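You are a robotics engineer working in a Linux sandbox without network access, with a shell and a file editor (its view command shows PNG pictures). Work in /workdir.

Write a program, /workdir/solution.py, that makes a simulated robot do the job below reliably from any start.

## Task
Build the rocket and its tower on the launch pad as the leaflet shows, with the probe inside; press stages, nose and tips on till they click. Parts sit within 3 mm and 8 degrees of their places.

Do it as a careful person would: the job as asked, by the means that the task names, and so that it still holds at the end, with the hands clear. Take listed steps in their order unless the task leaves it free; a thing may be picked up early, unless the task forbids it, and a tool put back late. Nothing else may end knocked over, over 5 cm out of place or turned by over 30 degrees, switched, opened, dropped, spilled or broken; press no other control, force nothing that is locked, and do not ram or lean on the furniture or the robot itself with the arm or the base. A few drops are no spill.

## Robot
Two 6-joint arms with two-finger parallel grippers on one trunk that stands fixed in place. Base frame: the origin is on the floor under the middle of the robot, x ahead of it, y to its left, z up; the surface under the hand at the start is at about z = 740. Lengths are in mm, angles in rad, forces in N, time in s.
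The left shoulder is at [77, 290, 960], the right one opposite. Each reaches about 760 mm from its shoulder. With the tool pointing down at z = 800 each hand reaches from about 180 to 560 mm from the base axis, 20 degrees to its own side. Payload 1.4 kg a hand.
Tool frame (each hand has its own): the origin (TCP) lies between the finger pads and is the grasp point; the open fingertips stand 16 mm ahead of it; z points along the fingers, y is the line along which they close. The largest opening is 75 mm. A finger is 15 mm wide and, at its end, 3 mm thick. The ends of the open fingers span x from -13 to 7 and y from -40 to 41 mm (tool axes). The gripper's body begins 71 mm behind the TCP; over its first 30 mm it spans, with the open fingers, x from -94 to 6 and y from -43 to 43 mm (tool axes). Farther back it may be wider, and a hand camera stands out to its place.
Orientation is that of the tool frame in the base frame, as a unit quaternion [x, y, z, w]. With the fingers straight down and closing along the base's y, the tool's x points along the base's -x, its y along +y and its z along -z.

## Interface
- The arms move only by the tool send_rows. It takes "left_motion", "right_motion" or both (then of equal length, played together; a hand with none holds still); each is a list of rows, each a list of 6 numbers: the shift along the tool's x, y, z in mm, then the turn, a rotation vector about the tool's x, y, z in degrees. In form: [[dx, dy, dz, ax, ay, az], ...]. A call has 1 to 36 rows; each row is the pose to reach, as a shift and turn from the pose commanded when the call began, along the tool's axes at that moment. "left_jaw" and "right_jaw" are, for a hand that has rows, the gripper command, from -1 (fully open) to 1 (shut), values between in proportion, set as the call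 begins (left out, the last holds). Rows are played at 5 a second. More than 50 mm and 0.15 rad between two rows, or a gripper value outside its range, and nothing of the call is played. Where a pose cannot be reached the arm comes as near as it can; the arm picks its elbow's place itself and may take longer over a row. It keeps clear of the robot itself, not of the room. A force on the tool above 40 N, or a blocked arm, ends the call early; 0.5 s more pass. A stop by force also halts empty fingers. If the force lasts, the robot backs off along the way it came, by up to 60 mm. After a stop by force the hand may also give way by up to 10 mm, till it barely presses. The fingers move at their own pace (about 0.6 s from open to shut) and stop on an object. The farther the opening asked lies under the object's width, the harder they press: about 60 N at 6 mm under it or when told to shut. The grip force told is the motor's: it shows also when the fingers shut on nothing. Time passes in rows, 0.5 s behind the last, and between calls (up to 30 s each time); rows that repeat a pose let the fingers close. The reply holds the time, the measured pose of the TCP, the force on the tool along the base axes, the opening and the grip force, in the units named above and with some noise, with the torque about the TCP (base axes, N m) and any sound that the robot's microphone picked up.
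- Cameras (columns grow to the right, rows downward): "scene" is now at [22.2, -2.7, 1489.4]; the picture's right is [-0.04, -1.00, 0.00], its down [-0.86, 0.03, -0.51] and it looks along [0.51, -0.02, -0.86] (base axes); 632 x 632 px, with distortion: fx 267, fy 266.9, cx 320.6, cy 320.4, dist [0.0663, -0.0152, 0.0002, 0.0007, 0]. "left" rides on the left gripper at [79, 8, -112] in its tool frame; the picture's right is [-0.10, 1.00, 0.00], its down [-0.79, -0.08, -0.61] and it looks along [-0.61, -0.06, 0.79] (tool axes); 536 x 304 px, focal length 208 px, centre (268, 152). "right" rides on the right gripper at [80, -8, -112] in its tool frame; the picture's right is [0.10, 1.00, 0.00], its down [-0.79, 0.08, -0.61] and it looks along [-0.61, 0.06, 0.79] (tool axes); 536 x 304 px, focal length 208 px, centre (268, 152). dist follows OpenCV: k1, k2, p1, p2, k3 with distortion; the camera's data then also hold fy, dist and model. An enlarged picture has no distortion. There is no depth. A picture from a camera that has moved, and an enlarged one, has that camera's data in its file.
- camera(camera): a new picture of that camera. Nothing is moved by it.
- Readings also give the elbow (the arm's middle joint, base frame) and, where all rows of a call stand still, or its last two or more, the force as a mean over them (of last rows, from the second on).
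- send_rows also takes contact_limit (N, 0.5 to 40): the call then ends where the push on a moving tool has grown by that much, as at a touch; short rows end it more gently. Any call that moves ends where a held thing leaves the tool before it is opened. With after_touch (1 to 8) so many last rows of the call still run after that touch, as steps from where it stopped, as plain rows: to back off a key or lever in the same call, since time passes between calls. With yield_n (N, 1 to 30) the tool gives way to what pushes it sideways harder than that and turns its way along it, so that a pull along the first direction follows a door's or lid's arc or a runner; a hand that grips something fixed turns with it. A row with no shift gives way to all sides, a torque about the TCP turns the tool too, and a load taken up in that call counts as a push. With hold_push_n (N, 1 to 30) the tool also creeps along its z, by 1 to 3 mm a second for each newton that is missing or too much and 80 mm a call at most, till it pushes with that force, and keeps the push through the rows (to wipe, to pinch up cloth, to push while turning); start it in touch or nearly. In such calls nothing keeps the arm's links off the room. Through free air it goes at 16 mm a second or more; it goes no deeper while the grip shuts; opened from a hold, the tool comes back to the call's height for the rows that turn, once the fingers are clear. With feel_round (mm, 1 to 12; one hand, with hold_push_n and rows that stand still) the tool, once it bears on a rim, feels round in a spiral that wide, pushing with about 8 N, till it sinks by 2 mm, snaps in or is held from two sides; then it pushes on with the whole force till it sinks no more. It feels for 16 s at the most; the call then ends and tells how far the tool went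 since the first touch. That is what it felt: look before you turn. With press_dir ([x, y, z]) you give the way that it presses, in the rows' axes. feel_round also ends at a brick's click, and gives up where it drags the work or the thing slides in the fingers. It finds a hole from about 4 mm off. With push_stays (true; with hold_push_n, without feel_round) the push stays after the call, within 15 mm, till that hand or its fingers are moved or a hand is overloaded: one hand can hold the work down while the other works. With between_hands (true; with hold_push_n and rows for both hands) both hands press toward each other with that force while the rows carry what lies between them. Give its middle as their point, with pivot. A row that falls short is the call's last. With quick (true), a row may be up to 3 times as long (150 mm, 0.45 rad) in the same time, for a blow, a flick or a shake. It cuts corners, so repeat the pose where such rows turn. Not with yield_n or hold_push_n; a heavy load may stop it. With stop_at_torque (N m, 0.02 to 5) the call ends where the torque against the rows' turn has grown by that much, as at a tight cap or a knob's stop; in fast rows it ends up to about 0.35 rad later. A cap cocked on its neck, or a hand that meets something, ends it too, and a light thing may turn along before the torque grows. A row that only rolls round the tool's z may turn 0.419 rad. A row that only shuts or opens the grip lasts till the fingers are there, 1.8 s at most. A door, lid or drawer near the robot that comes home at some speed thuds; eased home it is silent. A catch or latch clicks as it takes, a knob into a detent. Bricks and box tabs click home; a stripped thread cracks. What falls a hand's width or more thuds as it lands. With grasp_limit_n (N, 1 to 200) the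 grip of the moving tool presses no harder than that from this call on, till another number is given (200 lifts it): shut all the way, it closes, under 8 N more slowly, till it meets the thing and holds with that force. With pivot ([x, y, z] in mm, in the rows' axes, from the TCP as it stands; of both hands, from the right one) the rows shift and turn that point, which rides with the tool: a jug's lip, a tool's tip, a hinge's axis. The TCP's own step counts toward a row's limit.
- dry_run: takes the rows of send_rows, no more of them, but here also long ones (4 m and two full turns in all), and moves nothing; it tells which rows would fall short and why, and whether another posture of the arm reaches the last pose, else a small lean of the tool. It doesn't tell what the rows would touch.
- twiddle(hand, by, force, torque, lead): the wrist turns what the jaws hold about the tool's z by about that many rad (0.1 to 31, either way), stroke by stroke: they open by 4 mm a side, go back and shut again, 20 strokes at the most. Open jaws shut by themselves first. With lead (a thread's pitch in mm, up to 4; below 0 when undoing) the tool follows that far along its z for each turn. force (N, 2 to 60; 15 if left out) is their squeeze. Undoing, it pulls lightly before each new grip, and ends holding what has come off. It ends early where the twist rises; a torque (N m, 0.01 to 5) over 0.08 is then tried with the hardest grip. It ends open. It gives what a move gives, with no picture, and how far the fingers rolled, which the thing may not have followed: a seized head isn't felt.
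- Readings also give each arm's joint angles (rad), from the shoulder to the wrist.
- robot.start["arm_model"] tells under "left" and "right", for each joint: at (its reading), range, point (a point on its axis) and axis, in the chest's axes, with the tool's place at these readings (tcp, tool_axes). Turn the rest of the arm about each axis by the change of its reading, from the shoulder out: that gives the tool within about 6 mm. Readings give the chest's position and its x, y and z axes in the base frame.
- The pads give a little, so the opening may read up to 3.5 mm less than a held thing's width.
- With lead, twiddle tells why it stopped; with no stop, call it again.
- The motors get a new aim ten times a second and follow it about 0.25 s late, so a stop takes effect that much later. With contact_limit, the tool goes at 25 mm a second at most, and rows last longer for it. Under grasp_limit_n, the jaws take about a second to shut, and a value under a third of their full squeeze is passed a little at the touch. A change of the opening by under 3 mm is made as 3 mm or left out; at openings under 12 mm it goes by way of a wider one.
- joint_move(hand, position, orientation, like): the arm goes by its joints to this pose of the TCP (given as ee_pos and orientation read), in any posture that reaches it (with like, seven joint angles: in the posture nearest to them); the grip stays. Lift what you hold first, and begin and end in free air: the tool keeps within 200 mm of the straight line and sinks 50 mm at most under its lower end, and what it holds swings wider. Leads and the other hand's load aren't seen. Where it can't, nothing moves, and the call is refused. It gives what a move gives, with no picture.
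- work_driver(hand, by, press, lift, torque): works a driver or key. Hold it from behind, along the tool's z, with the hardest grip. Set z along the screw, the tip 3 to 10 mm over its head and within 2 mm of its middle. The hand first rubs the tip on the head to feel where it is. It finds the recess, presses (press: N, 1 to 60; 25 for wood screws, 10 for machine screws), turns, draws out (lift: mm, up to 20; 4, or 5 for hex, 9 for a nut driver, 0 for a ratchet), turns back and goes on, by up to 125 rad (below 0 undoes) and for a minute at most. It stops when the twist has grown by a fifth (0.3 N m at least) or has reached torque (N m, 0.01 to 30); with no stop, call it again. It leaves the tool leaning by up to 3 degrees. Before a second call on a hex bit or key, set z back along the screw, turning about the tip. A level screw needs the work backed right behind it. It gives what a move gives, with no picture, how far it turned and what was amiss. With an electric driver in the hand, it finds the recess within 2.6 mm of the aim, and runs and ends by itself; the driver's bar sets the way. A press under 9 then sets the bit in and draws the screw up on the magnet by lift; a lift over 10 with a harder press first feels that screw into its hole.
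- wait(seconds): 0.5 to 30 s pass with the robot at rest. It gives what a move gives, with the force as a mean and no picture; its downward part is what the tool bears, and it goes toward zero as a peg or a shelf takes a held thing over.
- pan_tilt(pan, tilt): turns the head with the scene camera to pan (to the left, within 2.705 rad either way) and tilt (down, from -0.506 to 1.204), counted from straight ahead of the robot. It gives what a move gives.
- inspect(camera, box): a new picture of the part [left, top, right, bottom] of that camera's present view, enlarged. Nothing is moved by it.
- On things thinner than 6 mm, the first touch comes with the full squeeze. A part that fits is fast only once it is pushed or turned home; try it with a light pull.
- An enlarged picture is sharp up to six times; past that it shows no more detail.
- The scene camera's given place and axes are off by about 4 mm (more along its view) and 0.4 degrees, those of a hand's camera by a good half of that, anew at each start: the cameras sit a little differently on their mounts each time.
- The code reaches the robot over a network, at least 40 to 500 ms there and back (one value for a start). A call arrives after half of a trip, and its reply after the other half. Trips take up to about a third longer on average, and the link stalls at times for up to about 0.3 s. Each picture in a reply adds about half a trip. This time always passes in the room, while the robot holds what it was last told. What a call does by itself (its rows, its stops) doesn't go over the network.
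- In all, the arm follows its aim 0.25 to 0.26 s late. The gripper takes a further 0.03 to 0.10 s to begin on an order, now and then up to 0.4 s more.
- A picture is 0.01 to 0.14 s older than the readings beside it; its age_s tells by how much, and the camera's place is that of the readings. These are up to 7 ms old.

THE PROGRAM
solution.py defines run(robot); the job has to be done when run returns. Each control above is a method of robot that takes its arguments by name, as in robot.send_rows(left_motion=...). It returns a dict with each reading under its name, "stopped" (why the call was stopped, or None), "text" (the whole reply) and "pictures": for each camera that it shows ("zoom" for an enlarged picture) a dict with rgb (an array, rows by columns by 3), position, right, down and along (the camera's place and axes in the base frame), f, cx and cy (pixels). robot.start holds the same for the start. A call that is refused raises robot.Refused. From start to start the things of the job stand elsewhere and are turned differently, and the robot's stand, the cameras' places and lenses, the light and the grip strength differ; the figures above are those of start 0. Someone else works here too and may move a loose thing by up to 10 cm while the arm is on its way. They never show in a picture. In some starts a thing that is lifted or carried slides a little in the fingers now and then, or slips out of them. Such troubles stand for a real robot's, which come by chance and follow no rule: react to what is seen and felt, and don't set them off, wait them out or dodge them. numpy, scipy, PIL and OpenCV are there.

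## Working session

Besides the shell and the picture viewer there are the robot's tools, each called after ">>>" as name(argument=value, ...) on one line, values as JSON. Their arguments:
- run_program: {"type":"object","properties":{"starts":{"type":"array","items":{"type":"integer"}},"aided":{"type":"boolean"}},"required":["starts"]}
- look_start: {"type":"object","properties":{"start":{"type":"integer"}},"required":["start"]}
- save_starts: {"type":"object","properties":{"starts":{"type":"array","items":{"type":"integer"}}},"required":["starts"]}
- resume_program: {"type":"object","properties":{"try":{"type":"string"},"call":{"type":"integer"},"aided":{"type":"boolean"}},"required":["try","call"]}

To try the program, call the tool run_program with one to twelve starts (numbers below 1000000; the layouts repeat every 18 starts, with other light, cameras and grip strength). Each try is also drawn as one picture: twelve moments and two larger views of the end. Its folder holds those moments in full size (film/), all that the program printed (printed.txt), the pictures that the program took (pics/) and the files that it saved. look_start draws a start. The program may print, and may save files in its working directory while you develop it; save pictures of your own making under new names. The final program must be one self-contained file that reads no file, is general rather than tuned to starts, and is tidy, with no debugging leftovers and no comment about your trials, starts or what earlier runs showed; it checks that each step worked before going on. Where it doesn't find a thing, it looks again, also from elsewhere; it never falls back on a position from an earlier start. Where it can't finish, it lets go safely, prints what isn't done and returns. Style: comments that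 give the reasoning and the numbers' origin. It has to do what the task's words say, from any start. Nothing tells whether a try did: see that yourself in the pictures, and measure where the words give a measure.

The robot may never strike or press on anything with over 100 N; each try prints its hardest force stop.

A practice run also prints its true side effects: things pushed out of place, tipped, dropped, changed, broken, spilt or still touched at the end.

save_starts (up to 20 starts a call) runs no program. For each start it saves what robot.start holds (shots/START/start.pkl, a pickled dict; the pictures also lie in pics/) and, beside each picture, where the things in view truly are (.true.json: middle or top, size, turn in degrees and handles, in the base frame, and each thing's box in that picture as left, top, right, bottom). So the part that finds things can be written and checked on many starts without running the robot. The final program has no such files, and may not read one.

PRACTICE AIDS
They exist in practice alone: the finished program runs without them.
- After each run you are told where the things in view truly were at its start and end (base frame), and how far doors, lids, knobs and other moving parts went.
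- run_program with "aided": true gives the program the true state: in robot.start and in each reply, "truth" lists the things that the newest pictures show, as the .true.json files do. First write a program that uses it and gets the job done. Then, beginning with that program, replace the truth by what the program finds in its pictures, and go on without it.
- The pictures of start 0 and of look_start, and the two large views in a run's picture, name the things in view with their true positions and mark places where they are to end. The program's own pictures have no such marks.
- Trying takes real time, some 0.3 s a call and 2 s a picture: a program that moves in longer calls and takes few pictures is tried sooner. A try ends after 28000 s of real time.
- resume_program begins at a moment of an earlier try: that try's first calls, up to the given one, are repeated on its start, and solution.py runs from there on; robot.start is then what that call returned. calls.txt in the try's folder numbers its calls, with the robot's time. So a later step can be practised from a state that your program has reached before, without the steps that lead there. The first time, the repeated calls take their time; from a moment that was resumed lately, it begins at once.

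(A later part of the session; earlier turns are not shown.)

```bash
cd /workdir && cat src/p8b_scene.py src/p5_belief.py
```

```text
# ---------------------------------------------------------------------------
# The scene: all bodies, the cameras that measure them, and the arms' ways between them
# ---------------------------------------------------------------------------

SHAPE_ERROR = spread(0.15, 0.1)             # how well the shapes above match the real parts
UNPLACED = spread((0, 0, 20), (30, 30, 0))  # all that is known is that it rests on the table
SLID = spread((2, 8, 2), (4, 0.5, 4))       # how a part may slide between the pads, along the tool's axes
JOLTED = spread(2.0, (1.0, 1.0, 3.0))       # and how it may have moved in its seat
LEANING = spread(7, 4)
IN_RACK = spread((1.0, 0.3, 1.0), (1.5, 0.4, 0.2))


class Scene:
    def __init__(self, robot):
        self.robot, self.belief, self.rng = robot, Belief(), np.random.default_rng(0)
        self.arms = [Arm(robot, self.belief, name) for name in ('left', 'right')]
        self.head = None
        self.pad, rack = Body(self.belief, PAD), Body(self.belief, RACK)
        self.stock = ([self.pad, rack] + [Body(self.belief, FIN, rack, slot, IN_RACK) for slot in RACK_SLOTS]
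                      + [Body(self.belief, kind) for kind, _, _ in STEPS if kind is not FIN])
        self.clutter, self.spots = np.zeros((0, 7)), None

    def bodies(self):
        """Those whose places are known."""
        return [body for body in self.stock if not any(b.lost for b in body.line())]

    def room(self, *without):
        return np.vstack([b.kind.room(b.world()) for b in self.bodies() if b not in without] + [self.clutter])

    def outline(self, body):
        return apply(body.world(), body.kind.shape.corners)

    # -- measuring --

    def things(self, arm):
        return [(b.kind.shape, b.world()) for b in self.bodies()] + (arm.own_shapes(arm.world()) if arm else [])

    def fit(self, body, picture, camera, looser=0):
        """Fits one body in a picture from the frame `camera`. Also gives what that measures in the filter."""
        pivot = body.world()
        A = adjoint(inverse(pivot)) @ (body.jacobian() - camera.jacobian())
        return Fit(picture, camera.world() @ picture.turn, self.things(camera.parent), [self.bodies().index(body)],
                   pivot, A @ self.belief.P @ A.T + looser, self.rng), A

    def measure(self, body, picture, camera, wary=False):
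        """True if the body's edges are met about where they are expected. It also tries whether
        a held one has slid in the fingers and, if `wary`, whether any other has shifted a little."""
        fit, A = self.fit(body, picture, camera)
        held = isinstance(body.parent, Arm)
        if (wary or held) and fit.count and fit.share < 0.85:
            if held:
                sigma, axes = SLID, inverse(body.T) @ shift(*PINCH)
            elif body.parent:
                sigma, axes = JOLTED, np.eye(4)
            else:
                sigma = 2 * ON_TABLE if body.world()[2, 2] > 0.999 else np.maximum(2 * ON_TABLE, spread(6, 2))
                axes = inverse(body.world()) @ self.middle(body)
            B = adjoint(axes) * sigma
            wider, _ = self.fit(body, picture, camera, B @ B.T)
            if wider.share > max(fit.share + 0.15, 0.58):
                DEV.log('    slid', body.kind.name, fit.share, wider.share, wider.twist / spread(1, 1))  # dev
                body.loosen(sigma, axes)
                fit = wider
        body.last = (fit.count, fit.share, fit.surprise if fit.count else 0)  # dev
        if fit.share > 0.45 and fit.surprise < 5:
            self.belief.update(A, *fit.measurement(SHAPE_ERROR))
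            body.doubts = 0
            return True
        body.doubts += fit.count > 30 and fit.share < 0.3
        return False

    def orient(self, picture, arm, bodies, floor):
        """Fits some bodies as a whole: that tells the camera's error more surely than any one of them.
        `floor` allows for the errors of their own poses. True if enough of them was met."""
        camera = arm.camera.world()
        A = adjoint(inverse(camera)) @ (self.pad.jacobian() - arm.camera.jacobian())
        fit = Fit(picture, camera, self.things(arm), [self.bodies().index(body) for body in bodies], camera,
                  A @ self.belief.P @ A.T, self.rng)
        DEV.log('      pic orient', fit.count, fit.share, fit.twist / spread(1, 1))  # dev
        if fit.share > 0.3:
            self.belief.update(A, *fit.measurement(floor))
        return fit.share > 0.3

    def observe(self, picture, camera, bodies=None, focus=None):
        """Measures some bodies or all, one in the hand last. Gives those that were met."""
        bodies = sorted(bodies or self.bodies(), key=lambda body: isinstance(body.parent, Arm))
        seen = [body for body in bodies if self.measure(body, picture, camera, body is focus)]
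        DEV.observed(self, picture, camera, bodies)  # dev
        return seen

    def picture(self, arm, points):
        """A picture from the hand, enlarged on some points by up to four times."""
        view = arm.view
        pixels = np.clip(view.pixels(apply(inverse(arm.camera.world()), points)), 0, view.size)
        middle = (pixels.min(0) + pixels.max(0)) / 2
        half = view.size * np.clip(((np.ptp(pixels, axis=0) + 24) / view.size).max(), 0.25, 1) / 2
        middle = np.clip(middle, half, view.size - half)
        return arm.picture([int(round(v)) for v in (*(middle - half), *(middle + half))])

    def look_round(self, arm):
        picture = arm.picture()
        self.orient(picture, arm, [body for body in self.bodies() if body is not arm.held], spread(0.2, 1.0))
        return self.observe(picture, arm.camera)

    def look_at(self, arm, body):
        """True if an enlarged picture from the hand shows the body."""
        return body in self.observe(self.picture(arm, self.outline(body)), arm.camera, body.line()[::-1], body)

    def viewpoints(self, body):
        """Free poses of the hands over a body, as (arm, joints), those that show most of its edges first."""
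        centre, room, found = self.middle(body)[:3, 3], self.room(), []
        index = self.bodies().index(body)
        for arm, heading, lean, ahead, up in itertools.product(self.arms, (-50, -15, 15, 50), (0, 20, 40),
                                                               (-40, 20, 70), (70, 140)):
            toward = np.arctan2(*(centre - arm.base[:3, 3])[1::-1]) + heading * DEG
            T = shift(*centre) @ rot(2, toward) @ shift(ahead, 0, up) @ rot(1, -lean * DEG) @ TOOL_DOWN
            q = arm.joints_for(T)
            if (np.isfinite(posture_cost(q)) and frame_air(arm, q[None]) > 10
                    and clearances(*hand_balls(T[None], FULL_OPENING), room).min() > 20):
                edges = Edges(arm.view, T @ arm.camera.T, self.things(None) + arm.own_shapes(T), [index], 0)
                found.append((arm.view.inside(edges.pixel, 15).sum() / (100 + up), arm, q))
        return [(arm, q) for merit, arm, q in sorted(found, key=lambda option: -option[0]) if merit > 0.08]

    def look_for(self, body):
        """True if a body shows from one of the three best viewpoints that are well apart."""
        views = self.viewpoints(body)
        for _ in range(3):
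            if views:
                arm, q = views[0]
                self.travel(arm, q)
                self.look_round(arm)
                if self.look_at(arm, body):
                    return True
                views = [view for view in views if view[0] is not arm or np.abs(view[1] - q).max() > 0.5]
        return False

    def calibrate(self, arm):
        """The hand's camera is degrees off at first: three views of the table show by how much."""
        pad = self.pad.world()[:3, 3]
        toward = np.arctan2(*(pad - arm.base[:3, 3])[1::-1])
        for heading, lean in ((0, 25), (35, 15), (-35, 30)):
            T = (shift(min(pad[0], 510), pad[1], TABLE_Z + 215) @ rot(2, toward + heading * DEG) @ shift(-120, 0, 0)
                 @ rot(1, -lean * DEG) @ TOOL_DOWN)
            q = arm.joints_for(T)
            if np.isfinite(q).all():
                self.travel(arm, np.clip(q, Q_MIN, Q_MAX))
                picture = arm.picture()
                if self.orient(picture, arm, self.bodies(), spread(0.3, 2.0)):
                    self.observe(picture, arm.camera)

    # -- finding --

    def as_kind(self, body):
        """A body with all that stands on it."""
        things = [(b.kind.shape, inverse(body.world()) @ b.world()) for b in self.stock if body in b.line()]
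        return body.kind if len(things) == 1 else Assembly(things)

    def relocate(self, plan, camera, wanted):
        """Seeks some bodies anywhere in a plan. Those that it does not show stay as they were."""
        survey = Survey(plan, self.rng, None if self.pad in wanted else self.pad.world())
        wanted = [body for body in wanted if not any(b in wanted for b in body.line()[1:])]
        for body in self.bodies():
            if not any(b in wanted for b in body.line()):
                survey.strike_out(body.kind.shape, body.world())
        kinds = [self.as_kind(body) for body in wanted]
        found = survey.find(kinds)
        placed = []
        while found:
            # Like bodies go to the nearest of the places found.
            _, i, j = min((np.linalg.norm((body.world() - T)[:3, 3]), i, j) for i, body in enumerate(wanted)
                          for j, (kind, T) in enumerate(found) if kinds[i] is kind and body not in placed)
            body, T = wanted[i], found.pop(j)[1]
            DEV.log('  found', body.kind.name, T[:3, 3], round(T[2, 2], 2), 'was', body.world()[:3, 3] if not body.lost else '-')  # dev
            # One that touches another may lean on it.
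            leans = self.spots is not None and not body.kind in (PAD, RACK) and distances(
                apply(T, body.kind.shape.corners), self.room(body)).min() < 2
            self.rest(body, T, LEANING if leans else 0.6 * ON_TABLE)
            body.lost, body.built, body.doubts = False, body is self.pad, 0
            placed.append(body)
        for body in placed:
            # It was found relative to the camera, and so shares the camera's error.
            self.unsettle(body, UNPLACED)
            A = adjoint(inverse(self.middle(body)))[2:5] @ (body.jacobian() - camera.jacobian())
            self.belief.update(A, np.diag((0.4 * ON_TABLE[2:5]) ** -2), np.zeros(3))
            self.measure(body, plan, camera)
        return survey

    def rest(self, body, T, sigma):
        """Puts a body on the table. One that lies may do so at a somewhat other slope than its kind's,
        and the tail may have rolled any of its slots up."""
        if T[2, 2] < 0.99:
            sigma = np.maximum(sigma, spread((4, 4, 0), (0, 0, 0.7)))
        body.put(None, T, spread((0, 0, 20 * (body.kind is TAIL and T[2, 2] < 0.99)), 0))
        self.unsettle(body, sigma)

    def unsettle(self, body, sigma):
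        """Allows that a body has moved; `sigma` holds along the base's axes, about the body's middle."""
        body.loosen(sigma, inverse(body.world()) @ self.middle(body))

    def middle(self, body):
        return shift(*apply(body.world(), body.kind.shape.centre))

    def unsure(self):
        return [body for body in self.stock
                if body.lost or (body.doubts > 1 and not body.built and not isinstance(body.parent, Arm))]

    def survey(self):
        """Takes the whole table in from the head, with the arms out of the way."""
        for arm in self.arms:
            self.park(arm)
        if self.head is None:
            self.robot.pan_tilt(pan=0.0, tilt=0.95)
            self.view = Picture(self.robot.camera(camera='scene')['pictures']['scene'])
            self.head = Frame(self.belief, None, self.view.given, spread(0.4, 4.0))
        view, side = self.view, 0.5 * self.view.f
        corners = view.pixels(apply(inverse(view.given), [(x, y, TABLE_Z) for x in PLAN_X for y in PLAN_Y]))
        low, high = np.clip(corners.min(0), 0, view.size), np.clip(corners.max(0), 0, view.size) - side
        lefts, tops = (np.linspace(a, b, int((b - a) / (0.95 * side)) + 2) for a, b in zip(low, high))
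        tiles = [Picture(self.robot.inspect(camera='scene', box=[int(v) for v in (u, v, u + side, v + side)])
                         ['pictures']['zoom']) for v in tops for u in lefts]
        plan = table_plan(tiles, self.head.world())
        DEV.plan(plan, tiles)  # dev
        loose = [body for body in self.bodies() if not body.built and not isinstance(body.parent, Arm)]
        for body in loose:
            if not self.measure(body, plan, self.head):
                body.doubts = 2
        survey = self.relocate(plan, self.head, self.unsure())
        if self.spots is None:
            self.clutter, self.spots = survey.clutter(), survey.spots()
        DEV.observed(self, plan, self.head, self.bodies())  # dev

    def glance(self, arm):
        """Seeks what is in doubt in one picture from the hand."""
        picture = arm.picture()
        self.observe(picture, arm.camera)
        if self.unsure():
            self.relocate(table_plan([picture], arm.camera.world()), arm.camera, self.unsure())

    def search(self):
        """The head does not see behind the rocket or close under itself: the hands look there."""
        for x, y, lean in ((270, 130, -20), (400, 130, 15), (400, 350, 10), (480, 150, 35)):
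            for arm in self.arms:
                if any(body.lost for body in self.stock):
                    T = shift(x, y * arm.side, TABLE_Z + 230) @ rot(2, -20 * DEG * arm.side) @ rot(1, -lean * DEG)
                    self.travel(arm, arm.joints_above(shift(0, 0, -60) @ T @ TOOL_DOWN, 60))
                    self.glance(arm)

    # -- moving --

    def load(self, arm):
        """Balls in the tool frame that cover what the hand holds."""
        if arm.held is None:
            return np.zeros((0, 4))
        corners = arm.held.kind.shape.corners
        corners = corners[::len(corners) // 60 + 1]
        return np.c_[apply(arm.held.T, corners), np.full(len(corners), 2.0)]

    def park(self, arm):
        if np.abs(arm.q - arm.park).max() > 0.1:
            arm.follow(*travel_path(arm, arm.park, self.room(arm.held), self.load(arm)))

    def travel(self, arm, q, **options):
        for other in self.arms:
            if other is not arm:
                self.park(other)
        arm.follow(*travel_path(arm, q, self.room(arm.held), self.load(arm)), **options)


# ---------------------------------------------------------------------------
# What is known: one Kalman filter holds the errors of the arms, of the cameras and of all poses,
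# so that each picture improves both the things in it and the arm that carries the camera.
# ---------------------------------------------------------------------------

def spread(turn, move):
    """Standard deviations of a twist, from degrees and mm (one number, or one an axis)."""
    return np.r_[np.broadcast_to(turn, 3) * DEG, np.broadcast_to(move, 3)]


class Belief:
    SIZE = 300      # six numbers for each frame and 24 for each arm, with room to spare

    def __init__(self):
        self.P = np.zeros((self.SIZE, self.SIZE))
        self.members, self.used = [], 0

    def enrol(self, member, count):
        self.members.append(member)
        self.used += count
        return slice(self.used - count, self.used)

    def reset(self, slot, covariance):
        self.P[slot], self.P[:, slot] = 0, 0
        self.P[slot, slot] = covariance

    def update(self, A, information, pull):
        """Takes in a measurement of A x, given in information form about the present values."""
        PA = self.P @ A.T
        damping = np.linalg.inv(np.eye(len(A)) + information @ A @ PA)
        step = PA @ damping @ pull
        self.P -= PA @ damping @ information @ PA.T
        self.P = (self.P + self.P.T) / 2
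        for member in self.members:
            member.correct(step[member.slot])


class Frame:
    """An estimated pose T in a parent frame (None: the base). Its error is a twist in itself."""

    def __init__(self, belief, parent, T, sigma):
        self.belief, self.slot = belief, belief.enrol(self, 6)
        self.put(parent, T, sigma)

    def put(self, parent, T, sigma, axes=np.eye(4)):
        """Starts afresh; `sigma` holds along `axes`, a pose in this frame."""
        self.parent, self.T = parent, T
        self.belief.reset(self.slot, 0)
        self.loosen(sigma, axes)

    def loosen(self, sigma, axes=np.eye(4)):
        B = adjoint(axes) * sigma
        self.belief.P[self.slot, self.slot] += B @ B.T

    def settle(self, T, sigma):
        """Takes it as known, to `sigma`, that the pose is T."""
        A = np.eye(Belief.SIZE)[self.slot]
        self.belief.update(A, np.diag(sigma ** -2), twist_of(inverse(self.T) @ T) / sigma ** 2)

    def correct(self, step):
        self.T = self.T @ small_pose(step)

    def world(self):
        return self.parent.world() @ self.T if self.parent else self.T

    def jacobian(self):
        """This frame's twist in the base frame for each error in the filter."""
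        J = self.parent.jacobian() if self.parent else np.zeros((6, Belief.SIZE))
        J[:, self.slot] += adjoint(self.world())
        return J


class Body(Frame):
    """A thing on the table, in the rack, in a hand or on the rocket."""

    def __init__(self, belief, kind, parent=None, T=np.eye(4), sigma=np.zeros(6)):
        self.kind = kind
        self.built = False          # has it been put in its place, and checked there?
        self.clicked = False
        self.lost = parent is None
        self.doubts = 0             # pictures in a row that should have shown it and did not
        super().__init__(belief, parent, T, sigma)

    def relabel(self, turn):
        """Turns its frame by one of the turns after which it is the same."""
        self.T, A, P = self.T @ turn, adjoint(inverse(turn)), self.belief.P
        P[self.slot] = A @ P[self.slot]
        P[:, self.slot] = P[:, self.slot] @ A.T

    def line(self):
        """It, and the bodies that it stands on."""
        return [self] + (self.parent.line() if isinstance(self.parent, Body) else [])


class Fit:
    """Moves some things as one, by a twist in the frame `pivot`, till their edges lie on those in
    a picture. `prior` is the twist's covariance. `share` is the part of the edges that is met."""

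    FEWEST = 12     # edge points under which a picture tells nothing

    def __init__(self, picture, camera, things, moving, pivot, prior, rng):
        self.picture, self.camera, self.things, self.moving, self.pivot = picture, camera, things, moving, pivot
        self.twist, self.information = np.zeros(6), np.zeros((6, 6))
        self.share = self.count = 0
        values, vectors = np.linalg.eigh(prior)
        self.root = vectors * np.sqrt(np.maximum(values, 1e-14))    # twist = root @ (unit normal numbers)
        self.normal_twist = np.zeros(6)
        edges = self.edges(3.0)
        if edges is not None and self.blur(edges) > 1.5:
            self.search(rng)
            edges = self.edges(3.0)
        if edges is not None:
            self.refine(edges)

    def poses(self):
        M = self.pivot @ small_pose(self.twist) @ inverse(self.pivot)
        return [M @ T if i in self.moving else T for i, (_, T) in enumerate(self.things)]

    def edges(self, spacing):
        things = [(shape, T) for (shape, _), T in zip(self.things, self.poses())]
        edges = Edges(self.picture, self.camera, things, self.moving, spacing)
        return edges if len(edges.pixel) >= self.FEWEST * 3 / spacing else None

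    def slopes(self, edges):
        return edges.jacobian() @ adjoint(inverse(self.camera) @ self.pivot) @ self.root

    def blur(self, edges):
        """How far (px) the edges may be off."""
        return np.sqrt((self.slopes(edges) ** 2).sum(1).mean())

    def search(self, rng):
        """Draws poses from the prior, then ever closer round the best ones."""
        edges = self.edges(5.0)
        if edges is None:
            return
        edges.keep(rng.permutation(len(edges.pixel))[:160])
        local = apply(inverse(self.pivot) @ self.camera, edges.seen)
        to_camera = inverse(self.camera) @ self.pivot
        blur, scale, best = self.blur(edges), 1.3, np.zeros((1, 6))
        while True:
            draws = np.vstack([best, best[rng.integers(len(best), size=900)] + scale * rng.standard_normal((900, 6))])
            twists = draws @ self.root.T
            moved = local @ Rotation.from_rotvec(twists[:, :3]).as_matrix().transpose(0, 2, 1) + twists[:, None, 3:]
            pixels = self.picture.pixels(apply(to_camera, moved)).transpose(1, 0, 2)
            score = edges.score(pixels, max(1.0, 0.3 * scale * blur)) - 0.004 * (draws ** 2).sum(1)
            best = draws[np.argsort(-score)[:12]]
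            if scale * blur < 2.5:
                break
            scale *= 0.5
        self.normal_twist = best[0]
        self.twist = self.root @ self.normal_twist

    def refine(self, edges):
        for reach in (4, 3, 2, 2):
            edges.place(self.camera, self.poses())
            offset, strength = edges.match(reach)
            noise = max(0.45, reach / 4)
            # Neighbouring points share their errors: four of them count as one.
            weight = strength * (strength > 0.1) / (1 + (offset / noise) ** 2) ** 2 / noise ** 2 / 4
            J = edges.jacobian() @ adjoint(inverse(self.camera) @ self.pivot)
            self.information = J.T @ (J * weight[:, None])
            self.pull = J.T @ (weight * offset) + self.information @ self.twist
            self.normal_twist = np.linalg.solve(np.eye(6) + self.root.T @ self.information @ self.root,
                                                self.root.T @ self.pull)
            self.twist = self.root @ self.normal_twist
        self.share = np.average((strength > self.picture.faintest) & (np.abs(offset) < 1.3), weights=edges.clear)
        self.count = len(offset)
        self.surprise = np.linalg.norm(self.normal_twist)

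    def measurement(self, floor):
        """Information and pull, allowing for an error of `floor` in the shape itself."""
        damping = np.linalg.inv(np.eye(6) + self.information * floor ** 2)
        return damping @ self.information, damping @ self.pull
```

```bash
cd /workdir && cat src/p4_parts.py hooks.py
```

```text
# ---------------------------------------------------------------------------
# The parts. Sizes are read off enlarged pictures; each frame has its origin under the part
# as it stands in the rocket, and z up.
# ---------------------------------------------------------------------------

SPINS = [rot(2, a * DEG) for a in range(0, 360, 10)]


def grips(width, points, headings=(0,)):
    """Tool poses that pinch a part at each (x, z), at every lean about the closing line; higher up
    where the fingertips' corners (7 mm from the pinch each way) would come within 3.5 mm of its foot."""
    return [(shift(x, 0, max(z, 3.5 + 7 * (np.cos(lean) + abs(np.sin(lean))))) @ rot(2, heading * DEG) @ rot(1, -lean)
             @ TOOL_DOWN @ shift(*-PINCH), width)
            for x, z in points for heading in headings for lean in np.arange(-180, 180, 7.5) * DEG]


def column(radius, top, x=0.0, y=0.0, half=(0.0, 0.0)):
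    """An upright rounded box that a part fills: what the hand has to keep out of."""
    return (x, y, *half, radius, top)


def distances(points, room):
    """From each point (..., 3) to the nearest of some columns."""
    x, y, yaw, half_x, half_y, radius, top = room.astype(np.float32).T
    px, py, pz = np.moveaxis(points.astype(np.float32), -1, 0)[..., None]
    dx, dy, c, s = px - x, py - y, np.cos(yaw), np.sin(yaw)
    a, b = np.maximum(np.abs(c * dx + s * dy) - half_x, 0), np.maximum(np.abs(c * dy - s * dx) - half_y, 0)
    a, b = np.maximum(np.sqrt(a * a + b * b) - radius, 0), np.maximum(pz - top, 0)
    return np.sqrt((a * a + b * b).min(-1, initial=1e8))


def stud(radius, z0, z1, colour):
    return [(radius, z0, colour), (radius, z1 - 1, colour), (radius - 1, z1, colour), (0, z1, colour)]


class Kind:
    """One sort of thing. `alike` are the turns after which it is the same; `lying` are its
    poses at rest on a table other than standing; `depth` is how far it slides into its seat.
    `makeshift` holds are good enough to bring it nearer, but not to fit it."""

    def __init__(self, name, solids, columns, holds=(), alike=(np.eye(4),), lying=(), depth=0.0, clicks=False,
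                 makeshift=()):
        self.name, self.shape, self.columns = name, Shape(solids), np.array(columns, float)
        holds = [(G, width, sound) for group, sound in ((holds, True), (makeshift, False))
                 for G, width in group if self.fits_in_hand(G, width)]
        self.grips, self.widths, self.sound = (np.array([hold[k] for hold in holds]) for k in range(3))
        self.alike, self.round = np.array(alike), alike is SPINS
        self.depth, self.clicks = depth, clicks
        self.height = self.shape.corners[:, 2].max()
        self.rests = [np.eye(4)]
        for R in lying:
            self.rests.append(shift(*-apply(R, self.shape.centre)[:2], -apply(R, self.shape.corners)[:, 2].min()) @ R)

    def fits_in_hand(self, G, width):
        """Do only the fingers' inner faces touch the part?"""
        centres, radii = hand_balls(G[None], width + 1)
        gaps = distances(centres[0], self.room(np.eye(4))) - radii
        return ((gaps > np.where(np.arange(len(radii)) < 2 * len(FINGER_BALLS), 0, 5)) | (centres[0, :, 2] < -radii - 5)).all()

    def nearest(self, T, goal):
        """T, turned by that one of the like turns which brings it nearest to `goal`."""
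        return T @ self.alike[np.trace((inverse(goal) @ T @ self.alike)[:, :3, :3], axis1=1, axis2=2).argmax()]

    def room(self, T):
        """The columns that it fills at a pose, as (x, y, yaw, half length, half width, radius, top)."""
        if T[2, 2] > 0.97:
            c = self.columns
            return np.c_[apply(T, c[:, [0, 1, 5]])[:, :2], np.full(len(c), yaw_of(T)), c[:, 2:5], c[:, 5] + T[2, 3]]
        heading = np.arctan2(T[1, 2], T[0, 2])
        corners = apply(rot(2, -heading) @ T, self.shape.corners)
        low, high = corners.min(0), corners.max(0)
        return np.array([[*apply(rot(2, heading), (low + high) / 2)[:2], heading, *(high - low)[:2] / 2, 0, high[2]]])


class Assembly:
    """Things that stand on one another, as one upright kind with one shape."""
    rests = alike = [np.eye(4)]

    def __init__(self, things):
        self.things, self.shape = things, self
        self.corners = np.vstack([apply(T, shape.corners) for shape, T in things])
        self.centre = (self.corners.min(0) + self.corners.max(0)) / 2
        self.radius = np.linalg.norm(self.corners - self.centre, axis=1).max() + 0.5

    def edges(self, eye):
        edges = [(shape.edges(apply(inverse(T), eye)), T) for shape, T in self.things]
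        return (np.vstack([apply(T, points) for (points, _), T in edges]),
                np.vstack([along @ T[:3, :3].T for (_, along), T in edges]))

    def hit(self, eye, rays):
        hits = [(shape.hit(apply(inverse(T), eye), rays @ T[:3, :3]), T) for shape, T in self.things]
        return first_hit([(t, normal @ T[:3, :3].T, colour) for (t, normal, colour), T in hits])


def tail_solids():
    """A nozzle, a core with the stud, and four sectors whose lips form the T-slots."""
    solids = [Turned([(0, 0, 0), (18.7, 0, BLACK), (18, 15, BLACK), (24, 15, WHITE), (24, 20, WHITE),
                      (12.7, 20, WHITE)] + stud(12.7, 59.5, 68, WHITE)[1:]),
              prism([apply(Q, (13.1, y, 0))[:2] for Q in QUARTERS for y in (-4.4, 4.4)], (20, 59.5), WHITE)]
    arc = np.linspace(np.arcsin(4.4 / 24), np.arccos(4.4 / 24), 12)
    for Q in QUARTERS:
        solids.append(prism([*(24 * np.c_[np.cos(arc), np.sin(arc)]), (13.1, 4.4), (4.4, 13.1)], (20, 59.5), WHITE, Q))
        solids += [prism([(20.4, 2.4 * s), (23.9, 2.4 * s), (23.6, 4.4 * s), (20.4, 4.4 * s)], (20, 58), WHITE, Q)
                   for s in (-1, 1)]
    return solids


PAD_TOP = 12.3
PINS = [apply(Q, (33.23, 33.23, 0))[:2] for Q in QUARTERS]
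SOCKET_Y = 90.0
RACK_TOP = 6.0
RACK_ROWS = (-54, -18, 18, 54)
RACK_SLOTS = [shift(-23, y, RACK_TOP) for y in RACK_ROWS]
ON_SIDE = [rot(1, 90 * DEG)]

PAD = Kind('pad',
           [box((-73.6, 73.6), (-73.6, 111.7), (1.5, PAD_TOP), SLATE),
            box((-73.6, 73.6), (-73.6, 111.7), (0, 1.5), UNKNOWN), square_post(5.85, PAD_TOP, 25.6, 1, SLATE)]
           + [Turned([(0, PAD_TOP, 0)] + stud(3.75, PAD_TOP, 30, SLATE), pin) for pin in PINS]
           + [box((12.25, 16.8), (-16.8, 16.8), (PAD_TOP, 25), SLATE, shift(0, SOCKET_Y, 0) @ Q) for Q in QUARTERS],
           [column(0, PAD_TOP, 0, 19, (74, 93)), column(0, 26, half=(6, 6)), column(0, 25, 0, SOCKET_Y, (17, 17))]
           + [column(4, 30, *pin) for pin in PINS])
RACK = Kind('rack',
            [box((-25.3, 26.3), (-72, 72), (0, RACK_TOP), GREY)]
            + [box((-11.4, 22.5), (y + 2.7 * s, y + 6.4 * s), (RACK_TOP, 16), GREY) for y in RACK_ROWS for s in (-1, 1)],
            [column(0, RACK_TOP, half=(26, 72))] + [column(0, 16, 5.5, y, (17, 6.4)) for y in RACK_ROWS])
TAIL = Kind('tail', tail_solids(), [column(24, 60), column(13, 68)],
            grips(48, [(0, 38)], (25, 35, 45, 55, 65)), QUARTERS, [rot(1, 90 * DEG) @ rot(2, 45 * DEG)], depth=13.6)
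FIN = Kind('fin',
           [box((0, 5.9), (-4, 4), (0, 39), RED),
            Block([(x, y, z) for x, z in ((5.9, 0), (46, 0), (46, 13), (11, 39), (5.9, 39)) for y in (-2.05, 2.05)], RED)],
           [column(0, 39, 3, 0, (3, 4))] + [column(0, top, x, 0, (5, 2)) for x, top in ((11, 39), (21, 35), (31, 28), (41, 20))],
           grips(4.1, [(22, 23), (28, 22), (33, 21.5)], (0, 180)),
           lying=[rot(0, 88 * DEG), rot(0, -88 * DEG)], depth=40)
BOOSTER = Kind('booster',
               [Turned([(0, 0, 0), (10.9, 0, BLACK), (11, 18.8, BLACK), (12, 18.8, BLUE), (12, 53.9, BLUE),
                        (12, 59.1, WHITE), (12, 66, BLUE)] + stud(7.5, 66, 74, BLUE))],
               [column(12, 66), column(7.5, 74)], grips(24, [(0, 46), (0, 56)]), SPINS, ON_SIDE, depth=18)
TIP = Kind('tip',
           [Turned([(0, 0, 0), (12, 0, RED), (12, 8, RED), (10.5, 14.4, RED), (7.9, 20, RED), (3.9, 25, RED),
                    (1.3, 28.2, RED), (0, 28.2, RED)])],
           [column(12, 14), column(9.5, 21), column(5, 29)], grips(24, [(0, 11.5)]), SPINS, [rot(1, 108 * DEG)],
           depth=8, clicks=True, makeshift=grips(24, [(0, 17), (0, 22)]))
LOWER_TANK = Kind('lower tank',
                  [Turned([(0, 0, 0), (24, 0, WHITE), (24, 30, WHITE), (24, 35, RED), (24, 37, WHITE),
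                           (24, 42, RED), (24, 46, WHITE)] + stud(14.9, 46, 55, WHITE))],
                  [column(24, 46), column(15, 55)], grips(48, [(0, 22), (0, 32)]), SPINS, ON_SIDE,
                  depth=8.5, clicks=True)
COLLAR = Kind('collar',
              [Turned([(0, 0, 0), (24, 0, BLACK), (24, 8, BLACK), (20, 22, BLACK)] + stud(8.9, 22, 31, BLACK))],
              [column(24, 14), column(22, 22), column(9, 31)], grips(48, [(0, 11.5)]), SPINS, [rot(1, 106 * DEG)],
              depth=9, clicks=True)
UPPER_TANK = Kind('upper tank',
                  [Turned([(0, 0, 0), (20, 0, BLUE), (20, 19.9, BLUE), (20, 25.1, WHITE), (20, 30, BLUE)]
                          + stud(16.5, 30, 38, BLUE)[:3]
                          + [(12.4, 38, BLUE), (11.4, 37, BLUE), (11.4, 30, BLUE), (0, 30, BLUE)])],
                  [column(20, 30), column(16.6, 38)], grips(40, [(0, 15)]), SPINS, ON_SIDE, depth=9, clicks=True)
PROBE = Kind('probe',
             [Turned([(0, 0, 0), (11, 0, GOLD), (11, 11.45, GOLD), (11, 16.5, NAVY), (11, 21.5, GOLD),
                      (3.5, 25.5, GLINT), (6.9, 29.5, GLINT), (7, 30.7, SILVER), (0, 30.7, SILVER)])],
             [column(11, 23), column(7, 31)], grips(22, [(0, 20), (0, 13)]), SPINS, ON_SIDE, depth=8)
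NOSE = Kind('nose',
            [Turned([(0, 34, 0), (13.5, 34, UNKNOWN), (17, 21, GREY), (17, 1.3, GREY), (18.4, 0, WHITE), (20, 0, WHITE),
                     (20, 22, WHITE), (16.9, 34.1, WHITE), (12.8, 42.7, RED), (8.4, 50.2, RED), (2, 57, RED), (0, 57, RED)])],
            [column(20, 30), column(17, 41), column(11, 52), column(5, 57)], grips(40, [(0, 13)]), SPINS,
            [rot(1, 104.5 * DEG), rot(1, 114 * DEG)], depth=8, clicks=True)
TOWER = Kind('tower',
             [box((-12, 12), (-12, 12), (0, 11), YELLOW), box((-12, 12), (-12, 12), (135, 140), YELLOW),
              square_post(5, 140, 154, 1.3, YELLOW), box((-11.5, 11.5), (-11.5, 11.5), (11, 135), UNKNOWN)]
             + [box((10, 12), (10, 12), (11, 135), YELLOW, Q) for Q in QUARTERS],
             [column(0, 140, half=(12, 12)), column(0, 154, half=(5, 5))], grips(24, [(0, 85), (0, 102)]), QUARTERS,
             ON_SIDE, depth=13)
TOWER_ARM = Kind('tower arm',
                 [box((5.35, 11), (-11, 11), (0, 12.45), YELLOW, Q) for Q in QUARTERS]
                 + [box((11, 66.1), (-6.85, 6.85), (0, 12), YELLOW)]
                 + [box((x, x + 5.05), (-7.1, 7.1), (1.3, 12.25), BLACK) for x in (38.25, 48.3, 58.35)],
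                 [column(0, 13, half=(11, 11)), column(0, 12.3, 38.5, 0, (27.5, 7))],
                 grips(22, [(0, 11.5)], (0, 180)) + grips(14, [(26, 11.5), (45, 11.5)], (0, 180)),
                 lying=[rot(0, 90 * DEG), rot(0, -90 * DEG)], depth=14,
                 makeshift=grips(32, [(0, 11.5), (30, 11.5), (52, 11.5)], (-30, 30, 150, 210)))

# The leaflet, step by step: the part, the step that gave its seat (None: the pad), and its place there.
# Of like parts the far ones come first, so that the hand need not reach over the near ones.
STEPS = ([(TAIL, None, shift(0, 0, PAD_TOP))]
         + [(FIN, 0, QUARTERS[k] @ shift(13.6, 0, 19)) for k in (0, 1, 3, 2)]
         + [(BOOSTER, None, shift(*PINS[k], PAD_TOP)) for k in (0, 3, 1, 2)]
         + [(TIP, 5 + k, shift(0, 0, 66)) for k in range(4)]
         + [(LOWER_TANK, 0, shift(0, 0, 59.7)), (COLLAR, 13, shift(0, 0, 46)), (UPPER_TANK, 14, shift(0, 0, 22)),
            (PROBE, 15, shift(0, 0, 30)), (NOSE, 15, shift(0, 0, 30)), (TOWER, None, shift(0, SOCKET_Y, PAD_TOP)),
            (TOWER_ARM, 18, shift(0, 0, 140) @ rot(2, -90 * DEG))])


import pickle,time,os,traceback
from PIL import Image
class Dev:
    n=0;t0=time.time();f=None;save=True;plans=0;last=None
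    def log(s,*a):
        if s.f is None: s.f=open('log.txt','w');np.set_printoptions(precision=2,suppress=True,linewidth=190)
        print(*[round(float(x),2) if isinstance(x,(float,np.floating)) else x for x in a],file=s.f,flush=True)
    def clock(s): return round(time.time()-s.t0)
    def reply(s,arm,r):
        if arm.name+'_contact_force' in r: s.last=r
        for l in r['text'].split('\n'):
            if l.startswith(('heard','stopped')): s.log('    !!',l)
    def checkpoint(s,job):
        os.makedirs('ck',exist_ok=True);G=globals();names={id(v):k for k,v in G.items() if isinstance(v,(type,Kind))}
        class P(pickle.Pickler):
            def persistent_id(p,o):
                if o is job.robot: return 'ROBOT'
                if isinstance(o,Picture): o.blurred={};o.rgb=o.rgb[:1,:1]
                return names.get(id(o)) if isinstance(o,Kind) or (isinstance(o,type) and o.__module__==Kind.__module__) else None
        with open('ck/%d.pkl'%s.calls,'wb') as f: P(f).dump(job)
    def restore(s,path,robot):
        G=globals()
        class U(pickle.Unpickler):
            def persistent_load(u,k): return robot if k=='ROBOT' else G[k]
        if robot is not None: robot.n=s.calls=int(os.path.basename(path)[:-4])
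        return U(open(path,'rb')).load()
    def force(s,arm): return s.last[arm.name+'_contact_force']
    def plan(s,plan,tiles):
        s.plans+=1
        if s.plans==1: pickle.dump([dict(rgb=t.rgb.astype('u1'),f=t.f,cx=t.centre[0]+.5,cy=t.centre[1]+.5,position=t.given[:3,3],right=t.given[:3,0],down=t.given[:3,1],along=t.given[:3,2]) for t in tiles],open('tiles.pkl','wb'))
    def observed(s,job,pic,camera,bodies):
        s.n+=1
        s.log('      pic',s.n,' '.join('%s:%d/%.2f/%.1f'%(b.kind.name[:4]+b.kind.name[-1],*b.last) for b in bodies if getattr(b,'last',(0,))[0]))
        truth=getattr(job.robot,'truth',None)
        if truth:
            for b in bodies[-1:]:
                if getattr(b,'last',(0,))[0] and len(bodies)<25:
                    c=apply(b.world(),b.kind.shape.centre)
                    t=min(truth,key=lambda t:np.linalg.norm(c-t['centre']))
                    if np.linalg.norm(c-t['centre'])<15: s.log('      pic err',b.kind.name,c-t['centre'],'tilt',np.degrees(np.arccos(min(b.world()[2,2],1))),t['tilt'])
        if not s.save: return
        arm=camera.parent
        if arm and not np.abs(pic.turn-np.eye(4)).any():
            pickle.dump(dict(n=s.n,pic=s.pics,cam=camera.world()@pic.turn,tool=arm.world(),opening=arm.opening,bodies=[(b.kind.name,b.world(),b.built,b is arm.held,getattr(b,'last',None) if b in bodies else None) for b in job.bodies()]),s.sf);s.sf.flush()
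        th=job.things(camera.parent);E=Edges(pic,camera.world()@pic.turn,th,range(len(th)))
        im=pic.rgb.clip(0,255).astype('u1').copy()
        if len(E.pixel):
            off,st=E.match(2.5)
            for p,o,t in zip(E.pixel,off,st): cv2.circle(im,tuple(np.round(p*4).astype(int).tolist()),2,(0,255,0) if t>.2 and abs(o)<1.3 else (255,0,255),-1,cv2.LINE_AA,2)
        cv2.putText(im,str(s.n),(4,16),0,.5,(0,255,255))
        os.makedirs('ov',exist_ok=True);Image.fromarray(im).save('ov/%03d.jpg'%s.n,quality=88)
DEV=Dev()
class Spy:
    """Wraps the robot; keeps a trace of all calls and logs unusual reply lines."""
    STD=('clock','left_','right_','chest','head pan','left joints allow','right joints allow','heard','stopped','stops so far')
    def __init__(s,robot):
        s._r=robot;s.start=robot.start;s.Refused=robot.Refused;s.n=0;s.f=open('trace.pkl','wb');DEV.sf=open('scenes2.pkl','wb');DEV.pics=-1;s.truth=None
    def __getattr__(s,name):
        fn=getattr(s._r,name)
        def call(**k):
            r=fn(**k);s.n+=1
            if 'truth' in r: s.truth=r['truth']
            odd=[l for l in r['text'].split('\n') if l.strip() and not l.startswith(s.STD)]
            if name in('camera','inspect'): DEV.pics+=1
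            else:
                for l in odd: DEV.log('    ##',s.n,name,l[:260])
            pickle.dump((s.n,name,k,{a:b for a,b in r.items() if a!='pictures'},DEV.extra),s.f);s.f.flush();DEV.extra=None
            DEV.calls=s.n
            return r
        return call
DEV.extra=None;DEV.calls=0
```

```bash
cd /workdir && grep -n "== step 19" runs/026_start2/log.txt | head -5; sed -n '/== step 19/,$p' runs/026_start2/log.txt | grep -v travel | cut -c1-220 | head -60
```

```text
1181:== step 19 pick tower arm right cost 12.46 lean 15 at [ 532. -168.  761.] table short 0.0 t 1962 call 854
1193:== step 19 deliver tower arm right cost 11.83 lean 16 at [ 391. -183.  760.] table short 0.0 t 1980 call 862
1203:== step 19 pick tower arm left cost 4.53 lean 53 at [ 399. -199.  759.] seat short 0 t 1998 call 871
1219:== step 19 pick tower arm left cost 6.47 lean 53 at [ 386. -176.  759.] seat short 0 t 2036 call 893
1234:== step 19 pick tower arm left cost 7.61 lean 52 at [ 409. -216.  759.] seat short 0 t 2064 call 913
== step 19 pick tower arm right cost 12.46 lean 15 at [ 532. -168.  761.] table short 0.0 t 1962 call 854
      pic orient 582 0.78 [-0.03  0.04 -0.04  0.17  0.2   0.17]
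      pic 225 padd:144/0.82/0.3 rackk:141/0.87/0.3 finn:19/0.25/0.0 boosr:39/0.95/0.2 towem:226/0.90/1.3
      pic err tower arm [-2.96 -1.42  0.26] tilt 0.0 0
      pic 226 towem:406/0.90/1.8
      pic err tower arm [-2.74 -1.45  0.25] tilt 0.0 0
  gripped 21.4 after 0 [-0.29 -0.27  0.39  0.81  0.96  0.12]
      pic 227 towem:381/0.94/0.8
      pic err tower arm [-2.94 -2.49  0.77] tilt 0.95 0
  lifted True [ 0.03  0.88 -0.17  0.1  -0.12 -0.37] 21.4
== step 19 deliver tower arm right cost 11.83 lean 16 at [ 391. -183.  760.] table short 0.0 t 1980 call 862
      pic orient 326 0.81 [-0.01 -0.03  0.03  0.14 -0.04 -0.13]
      pic 228 padd:87/0.44/0.2 rackk:124/1.00/0.1 finn:21/0.18/0.0 boosr:17/0.88/0.1 boosr:61/0.93/0.4 towem:214/0.88/0.3
      pic err tower arm [-2.83 -2.29  1.07] tilt 0.33 1
      pic 229 towem:379/0.84/0.6
      pic err tower arm [-2.81 -2.3   1.23] tilt 0.28 1
  put down [-0.11 -0.35 -0.08  0.91 -0.77  0.4 ] [-1.8, -1.1, 2.8]
      pic 230 towem:434/0.82/0.4
      pic err tower arm [-3.06 -1.82  0.23] tilt 0.0 0
== step 19 pick tower arm left cost 4.53 lean 53 at [ 399. -199.  759.] seat short 0 t 1998 call 871
      pic orient 192 0.48 [-0.22 -0.05  0.01 -0.42  0.82  0.92]
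      pic 231 towem:192/0.41/1.2
      pic err tower arm [-3.07 -1.82  0.23] tilt 0.0 0
      pic 232 towem:345/0.62/1.7
      pic err tower arm [-3.09 -2.12  0.25] tilt 0.0 0
      pic 233 towem:327/0.35/1.1
      pic err tower arm [-3.09 -2.12  0.25] tilt 0.0 0
!! SETBACK the tower arm is not between the fingers
      pic 234 towem:148/0.37/1.0
      pic err tower arm [-3.09 -2.12  0.25] tilt 0.0 0
      pic 235 rackk:251/0.94/0.9 towem:201/0.85/1.1
      pic err tower arm [-2.69 -2.12  0.27] tilt 0.0 0
== step 19 pick tower arm left cost 6.47 lean 53 at [ 386. -176.  759.] seat short 0 t 2036 call 893
      pic orient 218 0.47 [-0.1   0.02 -0.03 -0.14  0.4   0.36]
      pic 236 padd:15/1.00/0.3 towem:203/0.42/0.8
      pic err tower arm [-2.7  -2.12  0.27] tilt 0.0 0
      pic 237 towem:343/0.69/2.4
      pic err tower arm [-2.8  -2.47  0.31] tilt 0.0 0
      pic 238 towem:325/0.32/0.8
      pic err tower arm [-2.8  -2.47  0.31] tilt 0.0 0
!! SETBACK the tower arm is not between the fingers
      pic 239 towem:205/0.31/0.8
      pic err tower arm [-2.8  -2.47  0.31] tilt 0.0 0
      pic 240 rackk:253/0.94/0.2 towem:201/0.85/0.8
      pic err tower arm [-2.69 -2.3   0.31] tilt 0.0 0
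== step 19 pick tower arm left cost 7.61 lean 52 at [ 409. -216.  759.] seat short 0 t 2064 call 913
      pic orient 198 0.48 [-0.06 -0.05 -0.01 -0.39  0.27  0.29]
      pic 241 towem:198/0.47/0.4
      pic err tower arm [-2.73 -2.35  0.32] tilt 0.0 0
      pic 242 towem:319/0.37/1.2
      pic err tower arm [-2.73 -2.35  0.32] tilt 0.0 0
!! SETBACK the tower arm is not between the fingers
      pic 243 towem:157/0.37/1.3
      pic err tower arm [-2.73 -2.35  0.32] tilt 0.0 0
      pic 244 rackk:253/0.94/0.1 towem:201/0.87/0.5
      pic err tower arm [-2.64 -2.23  0.32] tilt 0.0 0
== step 19 pick tower arm left cost 10.88 lean 52 at [ 386. -176.  759.] seat short 0 t 2092 call 932
      pic orient 217 0.45 [-0.07 -0.05 -0.02 -0.44  0.32  0.32]
      pic 245 padd:13/1.00/0.4 towem:203/0.39/0.6
      pic err tower arm [-2.65 -2.23  0.32] tilt 0.0 0
```

```bash
cd /workdir && cat src/p3_edges.py | sed -n 1,145p
```

```text
# ---------------------------------------------------------------------------
# Pictures: where a shape's edges should show, and where they do
# ---------------------------------------------------------------------------

class Picture:
    """A picture without distortion; `given` is the camera's pose as the robot reports it."""

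    def __init__(self, data):
        self.rgb = np.asarray(data['rgb'], np.float32)
        self.f = data['f']
        self.centre = np.array([data['cx'], data['cy']]) - 0.5    # as array indices
        self.size = np.array(self.rgb.shape[1::-1])
        axes = np.array([data['right'], data['down'], data['along']]).T
        self.given = pose(Rotation.from_matrix(axes).as_matrix(), data['position'])
        self.turn = np.eye(4)       # from the camera to the picture, where that is not as it was taken
        self.faintest = 0.1         # the strength from which an edge counts as met
        self.blurred = {}

    def lens(self):
        return np.array([[self.f, 0, self.centre[0]], [0, self.f, self.centre[1]], [0, 0, 1]])

    def pixels(self, points):
        """Pixels of points that are given in the camera's frame."""
        return self.centre + self.f * points[..., :2] / np.maximum(points[..., 2:], 1e-3)

    def rays(self, pixels):
        return unit(np.c_[(pixels - self.centre) / self.f, np.ones(len(pixels))])

    def inside(self, pixels, margin=0):
        return np.all((pixels >= margin) & (pixels <= self.size - 1 - margin), axis=-1)

    def sample(self, pixels, blur=0.6):
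        """Colours at an (n, m, 2) array of pixels."""
        if blur not in self.blurred:
            self.blurred[blur] = cv2.GaussianBlur(self.rgb, (0, 0), blur)
        return cv2.remap(self.blurred[blur], pixels.astype(np.float32), None, cv2.INTER_LINEAR,
                         borderMode=cv2.BORDER_REPLICATE)


def cast(things, eye, rays):
    """Follows rays (base frame) into a list of (shape, pose). Gives the distance, the index of
    the thing met (-1 for none), its colour's name and the colour to be expected in a picture."""
    with np.errstate(divide='ignore'):
        depth = np.where(rays[:, 2] < -0.02, (TABLE_Z - eye[2]) / rays[:, 2], np.inf)
    colour = np.where(np.isfinite(depth), WOOD, UNKNOWN)
    which, upward = np.full(len(rays), -1), np.ones(len(rays))
    for i, (shape, T) in enumerate(things):
        to_centre = apply(T, shape.centre) - eye
        near = np.flatnonzero(to_centre @ to_centre - np.maximum(rays @ to_centre, 0) ** 2 < shape.radius ** 2)
        if len(near):
            t, normal, c = shape.hit(apply(inverse(T), eye), rays[near] @ T[:3, :3])
            first = t < depth[near]
            k = near[first]
            depth[k], which[k], colour[k], upward[k] = t[first], i, c[first], normal[first] @ T[2, :3]
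    return depth, which, colour, WALLS[colour] + (TOPS - WALLS)[colour] * upward[:, None]


class Edges:
    """The edge points of things[wanted] that show in a picture, each with the change of colour
    that is expected across it. Rays cast just to both sides of a point tell both."""

    def __init__(self, picture, camera, things, wanted, spacing=3.0):
        eye, to_camera = camera[:3, 3], inverse(camera)
        found = [(np.zeros((0, 3)),) * 2 + (np.zeros(0, int),) * 2]
        for i in wanted:
            shape, T = things[i]
            centre = apply(to_camera @ T, shape.centre)
            reach = 2 * picture.f * shape.radius / max(centre[2] - shape.radius, 1)
            if centre[2] > -shape.radius and picture.inside(picture.pixels(centre), -reach):
                points, along = shape.edges(apply(inverse(T), eye))
                every = int(spacing * np.linalg.norm(centre) / picture.f / EDGE_STEP) + 1
                index = np.arange(0, len(points), every)
                found.append((points[index], along[index], np.full(len(index), i), index))
        self.picture = picture
        self.points, self.along, self.owner, self.index = (np.concatenate(part) for part in zip(*found))
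        self.place(camera, [T for _, T in things])
        self.keep((self.seen[:, 2] > 25) & picture.inside(self.pixel, 2))

        distance = np.linalg.norm(self.seen, axis=1)
        aside = np.maximum(1.2, 0.3 * picture.f / distance)[:, None] * self.normal
        rays = picture.rays(np.vstack([self.pixel - aside, self.pixel + aside])) @ camera[:3, :3].T
        depth, which, colour, rgb = (a.reshape(2, len(distance), *a.shape[1:]) for a in cast(things, eye, rays))
        slack = 1.0 + 7.0 * distance / picture.f + 0.02 * distance
        own = (which == self.owner) & (np.abs(depth - distance) < slack)
        # Either side may be lit more or less than expected, so a change of hue counts more than one of brightness.
        values, vectors = np.linalg.eigh(np.eye(3) + np.einsum('kni,knj->nij', rgb, rgb) / 85 ** 2)
        self.whiten = vectors / np.sqrt(values)[:, None]
        self.contrast = np.einsum('nc,ncd->nd', rgb[1] - rgb[0], self.whiten)
        # How surely each would show: a crease between faces of one colour is lost in the hand's shadow.
        self.clear = np.minimum(np.linalg.norm(self.contrast, axis=1), 50) * np.where(colour[0] == colour[1], 0.25, 1)
        self.keep(own.any(0) & (depth > distance - slack).all(0) & (colour > GLINT).all(0)
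                  & (np.linalg.norm(rgb[1] - rgb[0], axis=1) > 20))

    def keep(self, mask):
        for name, value in list(vars(self).items()):
            if isinstance(value, np.ndarray):
                setattr(self, name, value[mask])

    def place(self, camera, poses):
        """Projects the points for these poses of the camera and the things."""
        T = (inverse(camera) @ np.array(poses))[self.owner]
        self.seen = np.einsum('nij,nj->ni', T[:, :3, :3], self.points) + T[:, :3, 3]
        ahead = self.seen + 0.1 * np.einsum('nij,nj->ni', T[:, :3, :3], self.along)
        self.pixel = self.picture.pixels(self.seen)
        self.normal = unit(self.picture.pixels(ahead) - self.pixel)[:, ::-1] * [-1, 1]

    def jacobian(self):
        """Pixels across the edge for a twist of its thing, taken in the camera's frame."""
        n, p = self.normal, self.seen
        g = np.c_[n, -(n * p[:, :2]).sum(1) / p[:, 2]] * self.picture.f / p[:, 2:]
        return np.c_[np.cross(p, g), g]

    def strength(self, change):
        """How much (n, m, 3) changes of colour look like the expected ones, from 0 to 1."""
        size = np.linalg.norm(self.contrast, axis=1)[:, None]
        along = np.maximum(np.einsum('nmc,nc->nm', change, self.contrast) / size, 0)
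        alike = along / (np.linalg.norm(change, axis=2) + 0.5)
        return along * alike ** 2 / (along + 0.25 * size + 2)

    def match(self, reach):
        """Looks across each edge up to `reach` px. Gives the offset to the likeliest step of
        colour, and that step's strength."""
        step = 0.5 if reach <= 4 else 1.0 if reach <= 10 else 2.0
        s = np.arange(-int(reach / step) - 3, int(reach / step) + 4) * step
        line = self.pixel[:, None] + s[:, None] * self.normal[:, None]
        tangent = max(1.0, step) * (self.normal[:, ::-1] * [1, -1])[:, None]
        colour = sum(self.picture.sample(line + k * tangent, max(0.6, step * 0.7)) for k in (-1, 0, 1)) / 3
        change, s = (colour[:, 4:] - colour[:, :-4]) @ self.whiten, s[2:-2]
        steep = np.einsum('nmc,nc->nm', change, self.contrast)
        peak = (steep[:, 1:-1] >= steep[:, :-2]) & (steep[:, 1:-1] > steep[:, 2:])
        strength = self.strength(change)[:, 1:-1] * peak * self.picture.inside(line[:, 3:-3], 1)
        k = (strength * np.exp(-0.5 * (s[1:-1] / reach) ** 2)).argmax(1)
        rows = np.arange(len(k))
        a, b, c = (steep[rows, k + j] for j in range(3))
        return s[k + 1] + step * np.clip(0.5 * (a - c) / (a - 2 * b + c - 1e-9), -0.5, 0.5), strength[rows, k]

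    def score(self, pixels, width):
        """Mean strength of the edges when they are put at (n, m, 2) pixels, for each of the m."""
        aside = width * self.normal[:, None]
        blur = max(0.6, round(0.6 * width, 1))
        change = self.picture.sample(pixels + aside, blur) - self.picture.sample(pixels - aside, blur)
        return (self.strength(change @ self.whiten) * self.picture.inside(pixels)).mean(0)
```

```bash
cd /workdir && cat mont.py; cat > tmp/m.py <<'E'
import sys,cv2,numpy as np
run=sys.argv[1];ims=[cv2.imread(f'runs/{run}/ov/{int(n):03d}.jpg') for n in sys.argv[2:]]
W=max(i.shape[1] for i in ims);H=max(i.shape[0] for i in ims)
ims=[cv2.copyMakeBorder(i,0,H-i.shape[0],0,W-i.shape[1],0) for i in ims]
if len(ims)%2: ims.append(0*ims[0])
out=np.vstack([np.hstack(ims[k:k+2]) for k in range(0,len(ims),2)])
s=min(1,1300/out.shape[1]);cv2.imwrite('tmp/m.png',cv2.resize(out,None,fx=s,fy=s,interpolation=cv2.INTER_AREA))
E
cp tmp/m.py m.py; python3 m.py 026_start2 231 232 233 234
```

```text
import sys
from PIL import Image
def mont(files,out,cols=2,scale=1.0):
    ims=[Image.open(f).convert('RGB') if isinstance(f,str) else f for f in files]
    if scale!=1: ims=[i.resize((int(i.width*scale),int(i.height*scale)),Image.LANCZOS) for i in ims]
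    w=max(i.width for i in ims);h=max(i.height for i in ims)
    rows=(len(ims)+cols-1)//cols
    M=Image.new('RGB',(w*cols,h*rows))
    for k,i in enumerate(ims): M.paste(i,((k%cols)*w,(k//cols)*h))
    M.save(out)
if __name__=='__main__':
    mont(sys.argv[4:],sys.argv[1],int(sys.argv[2]),float(sys.argv[3]))
```

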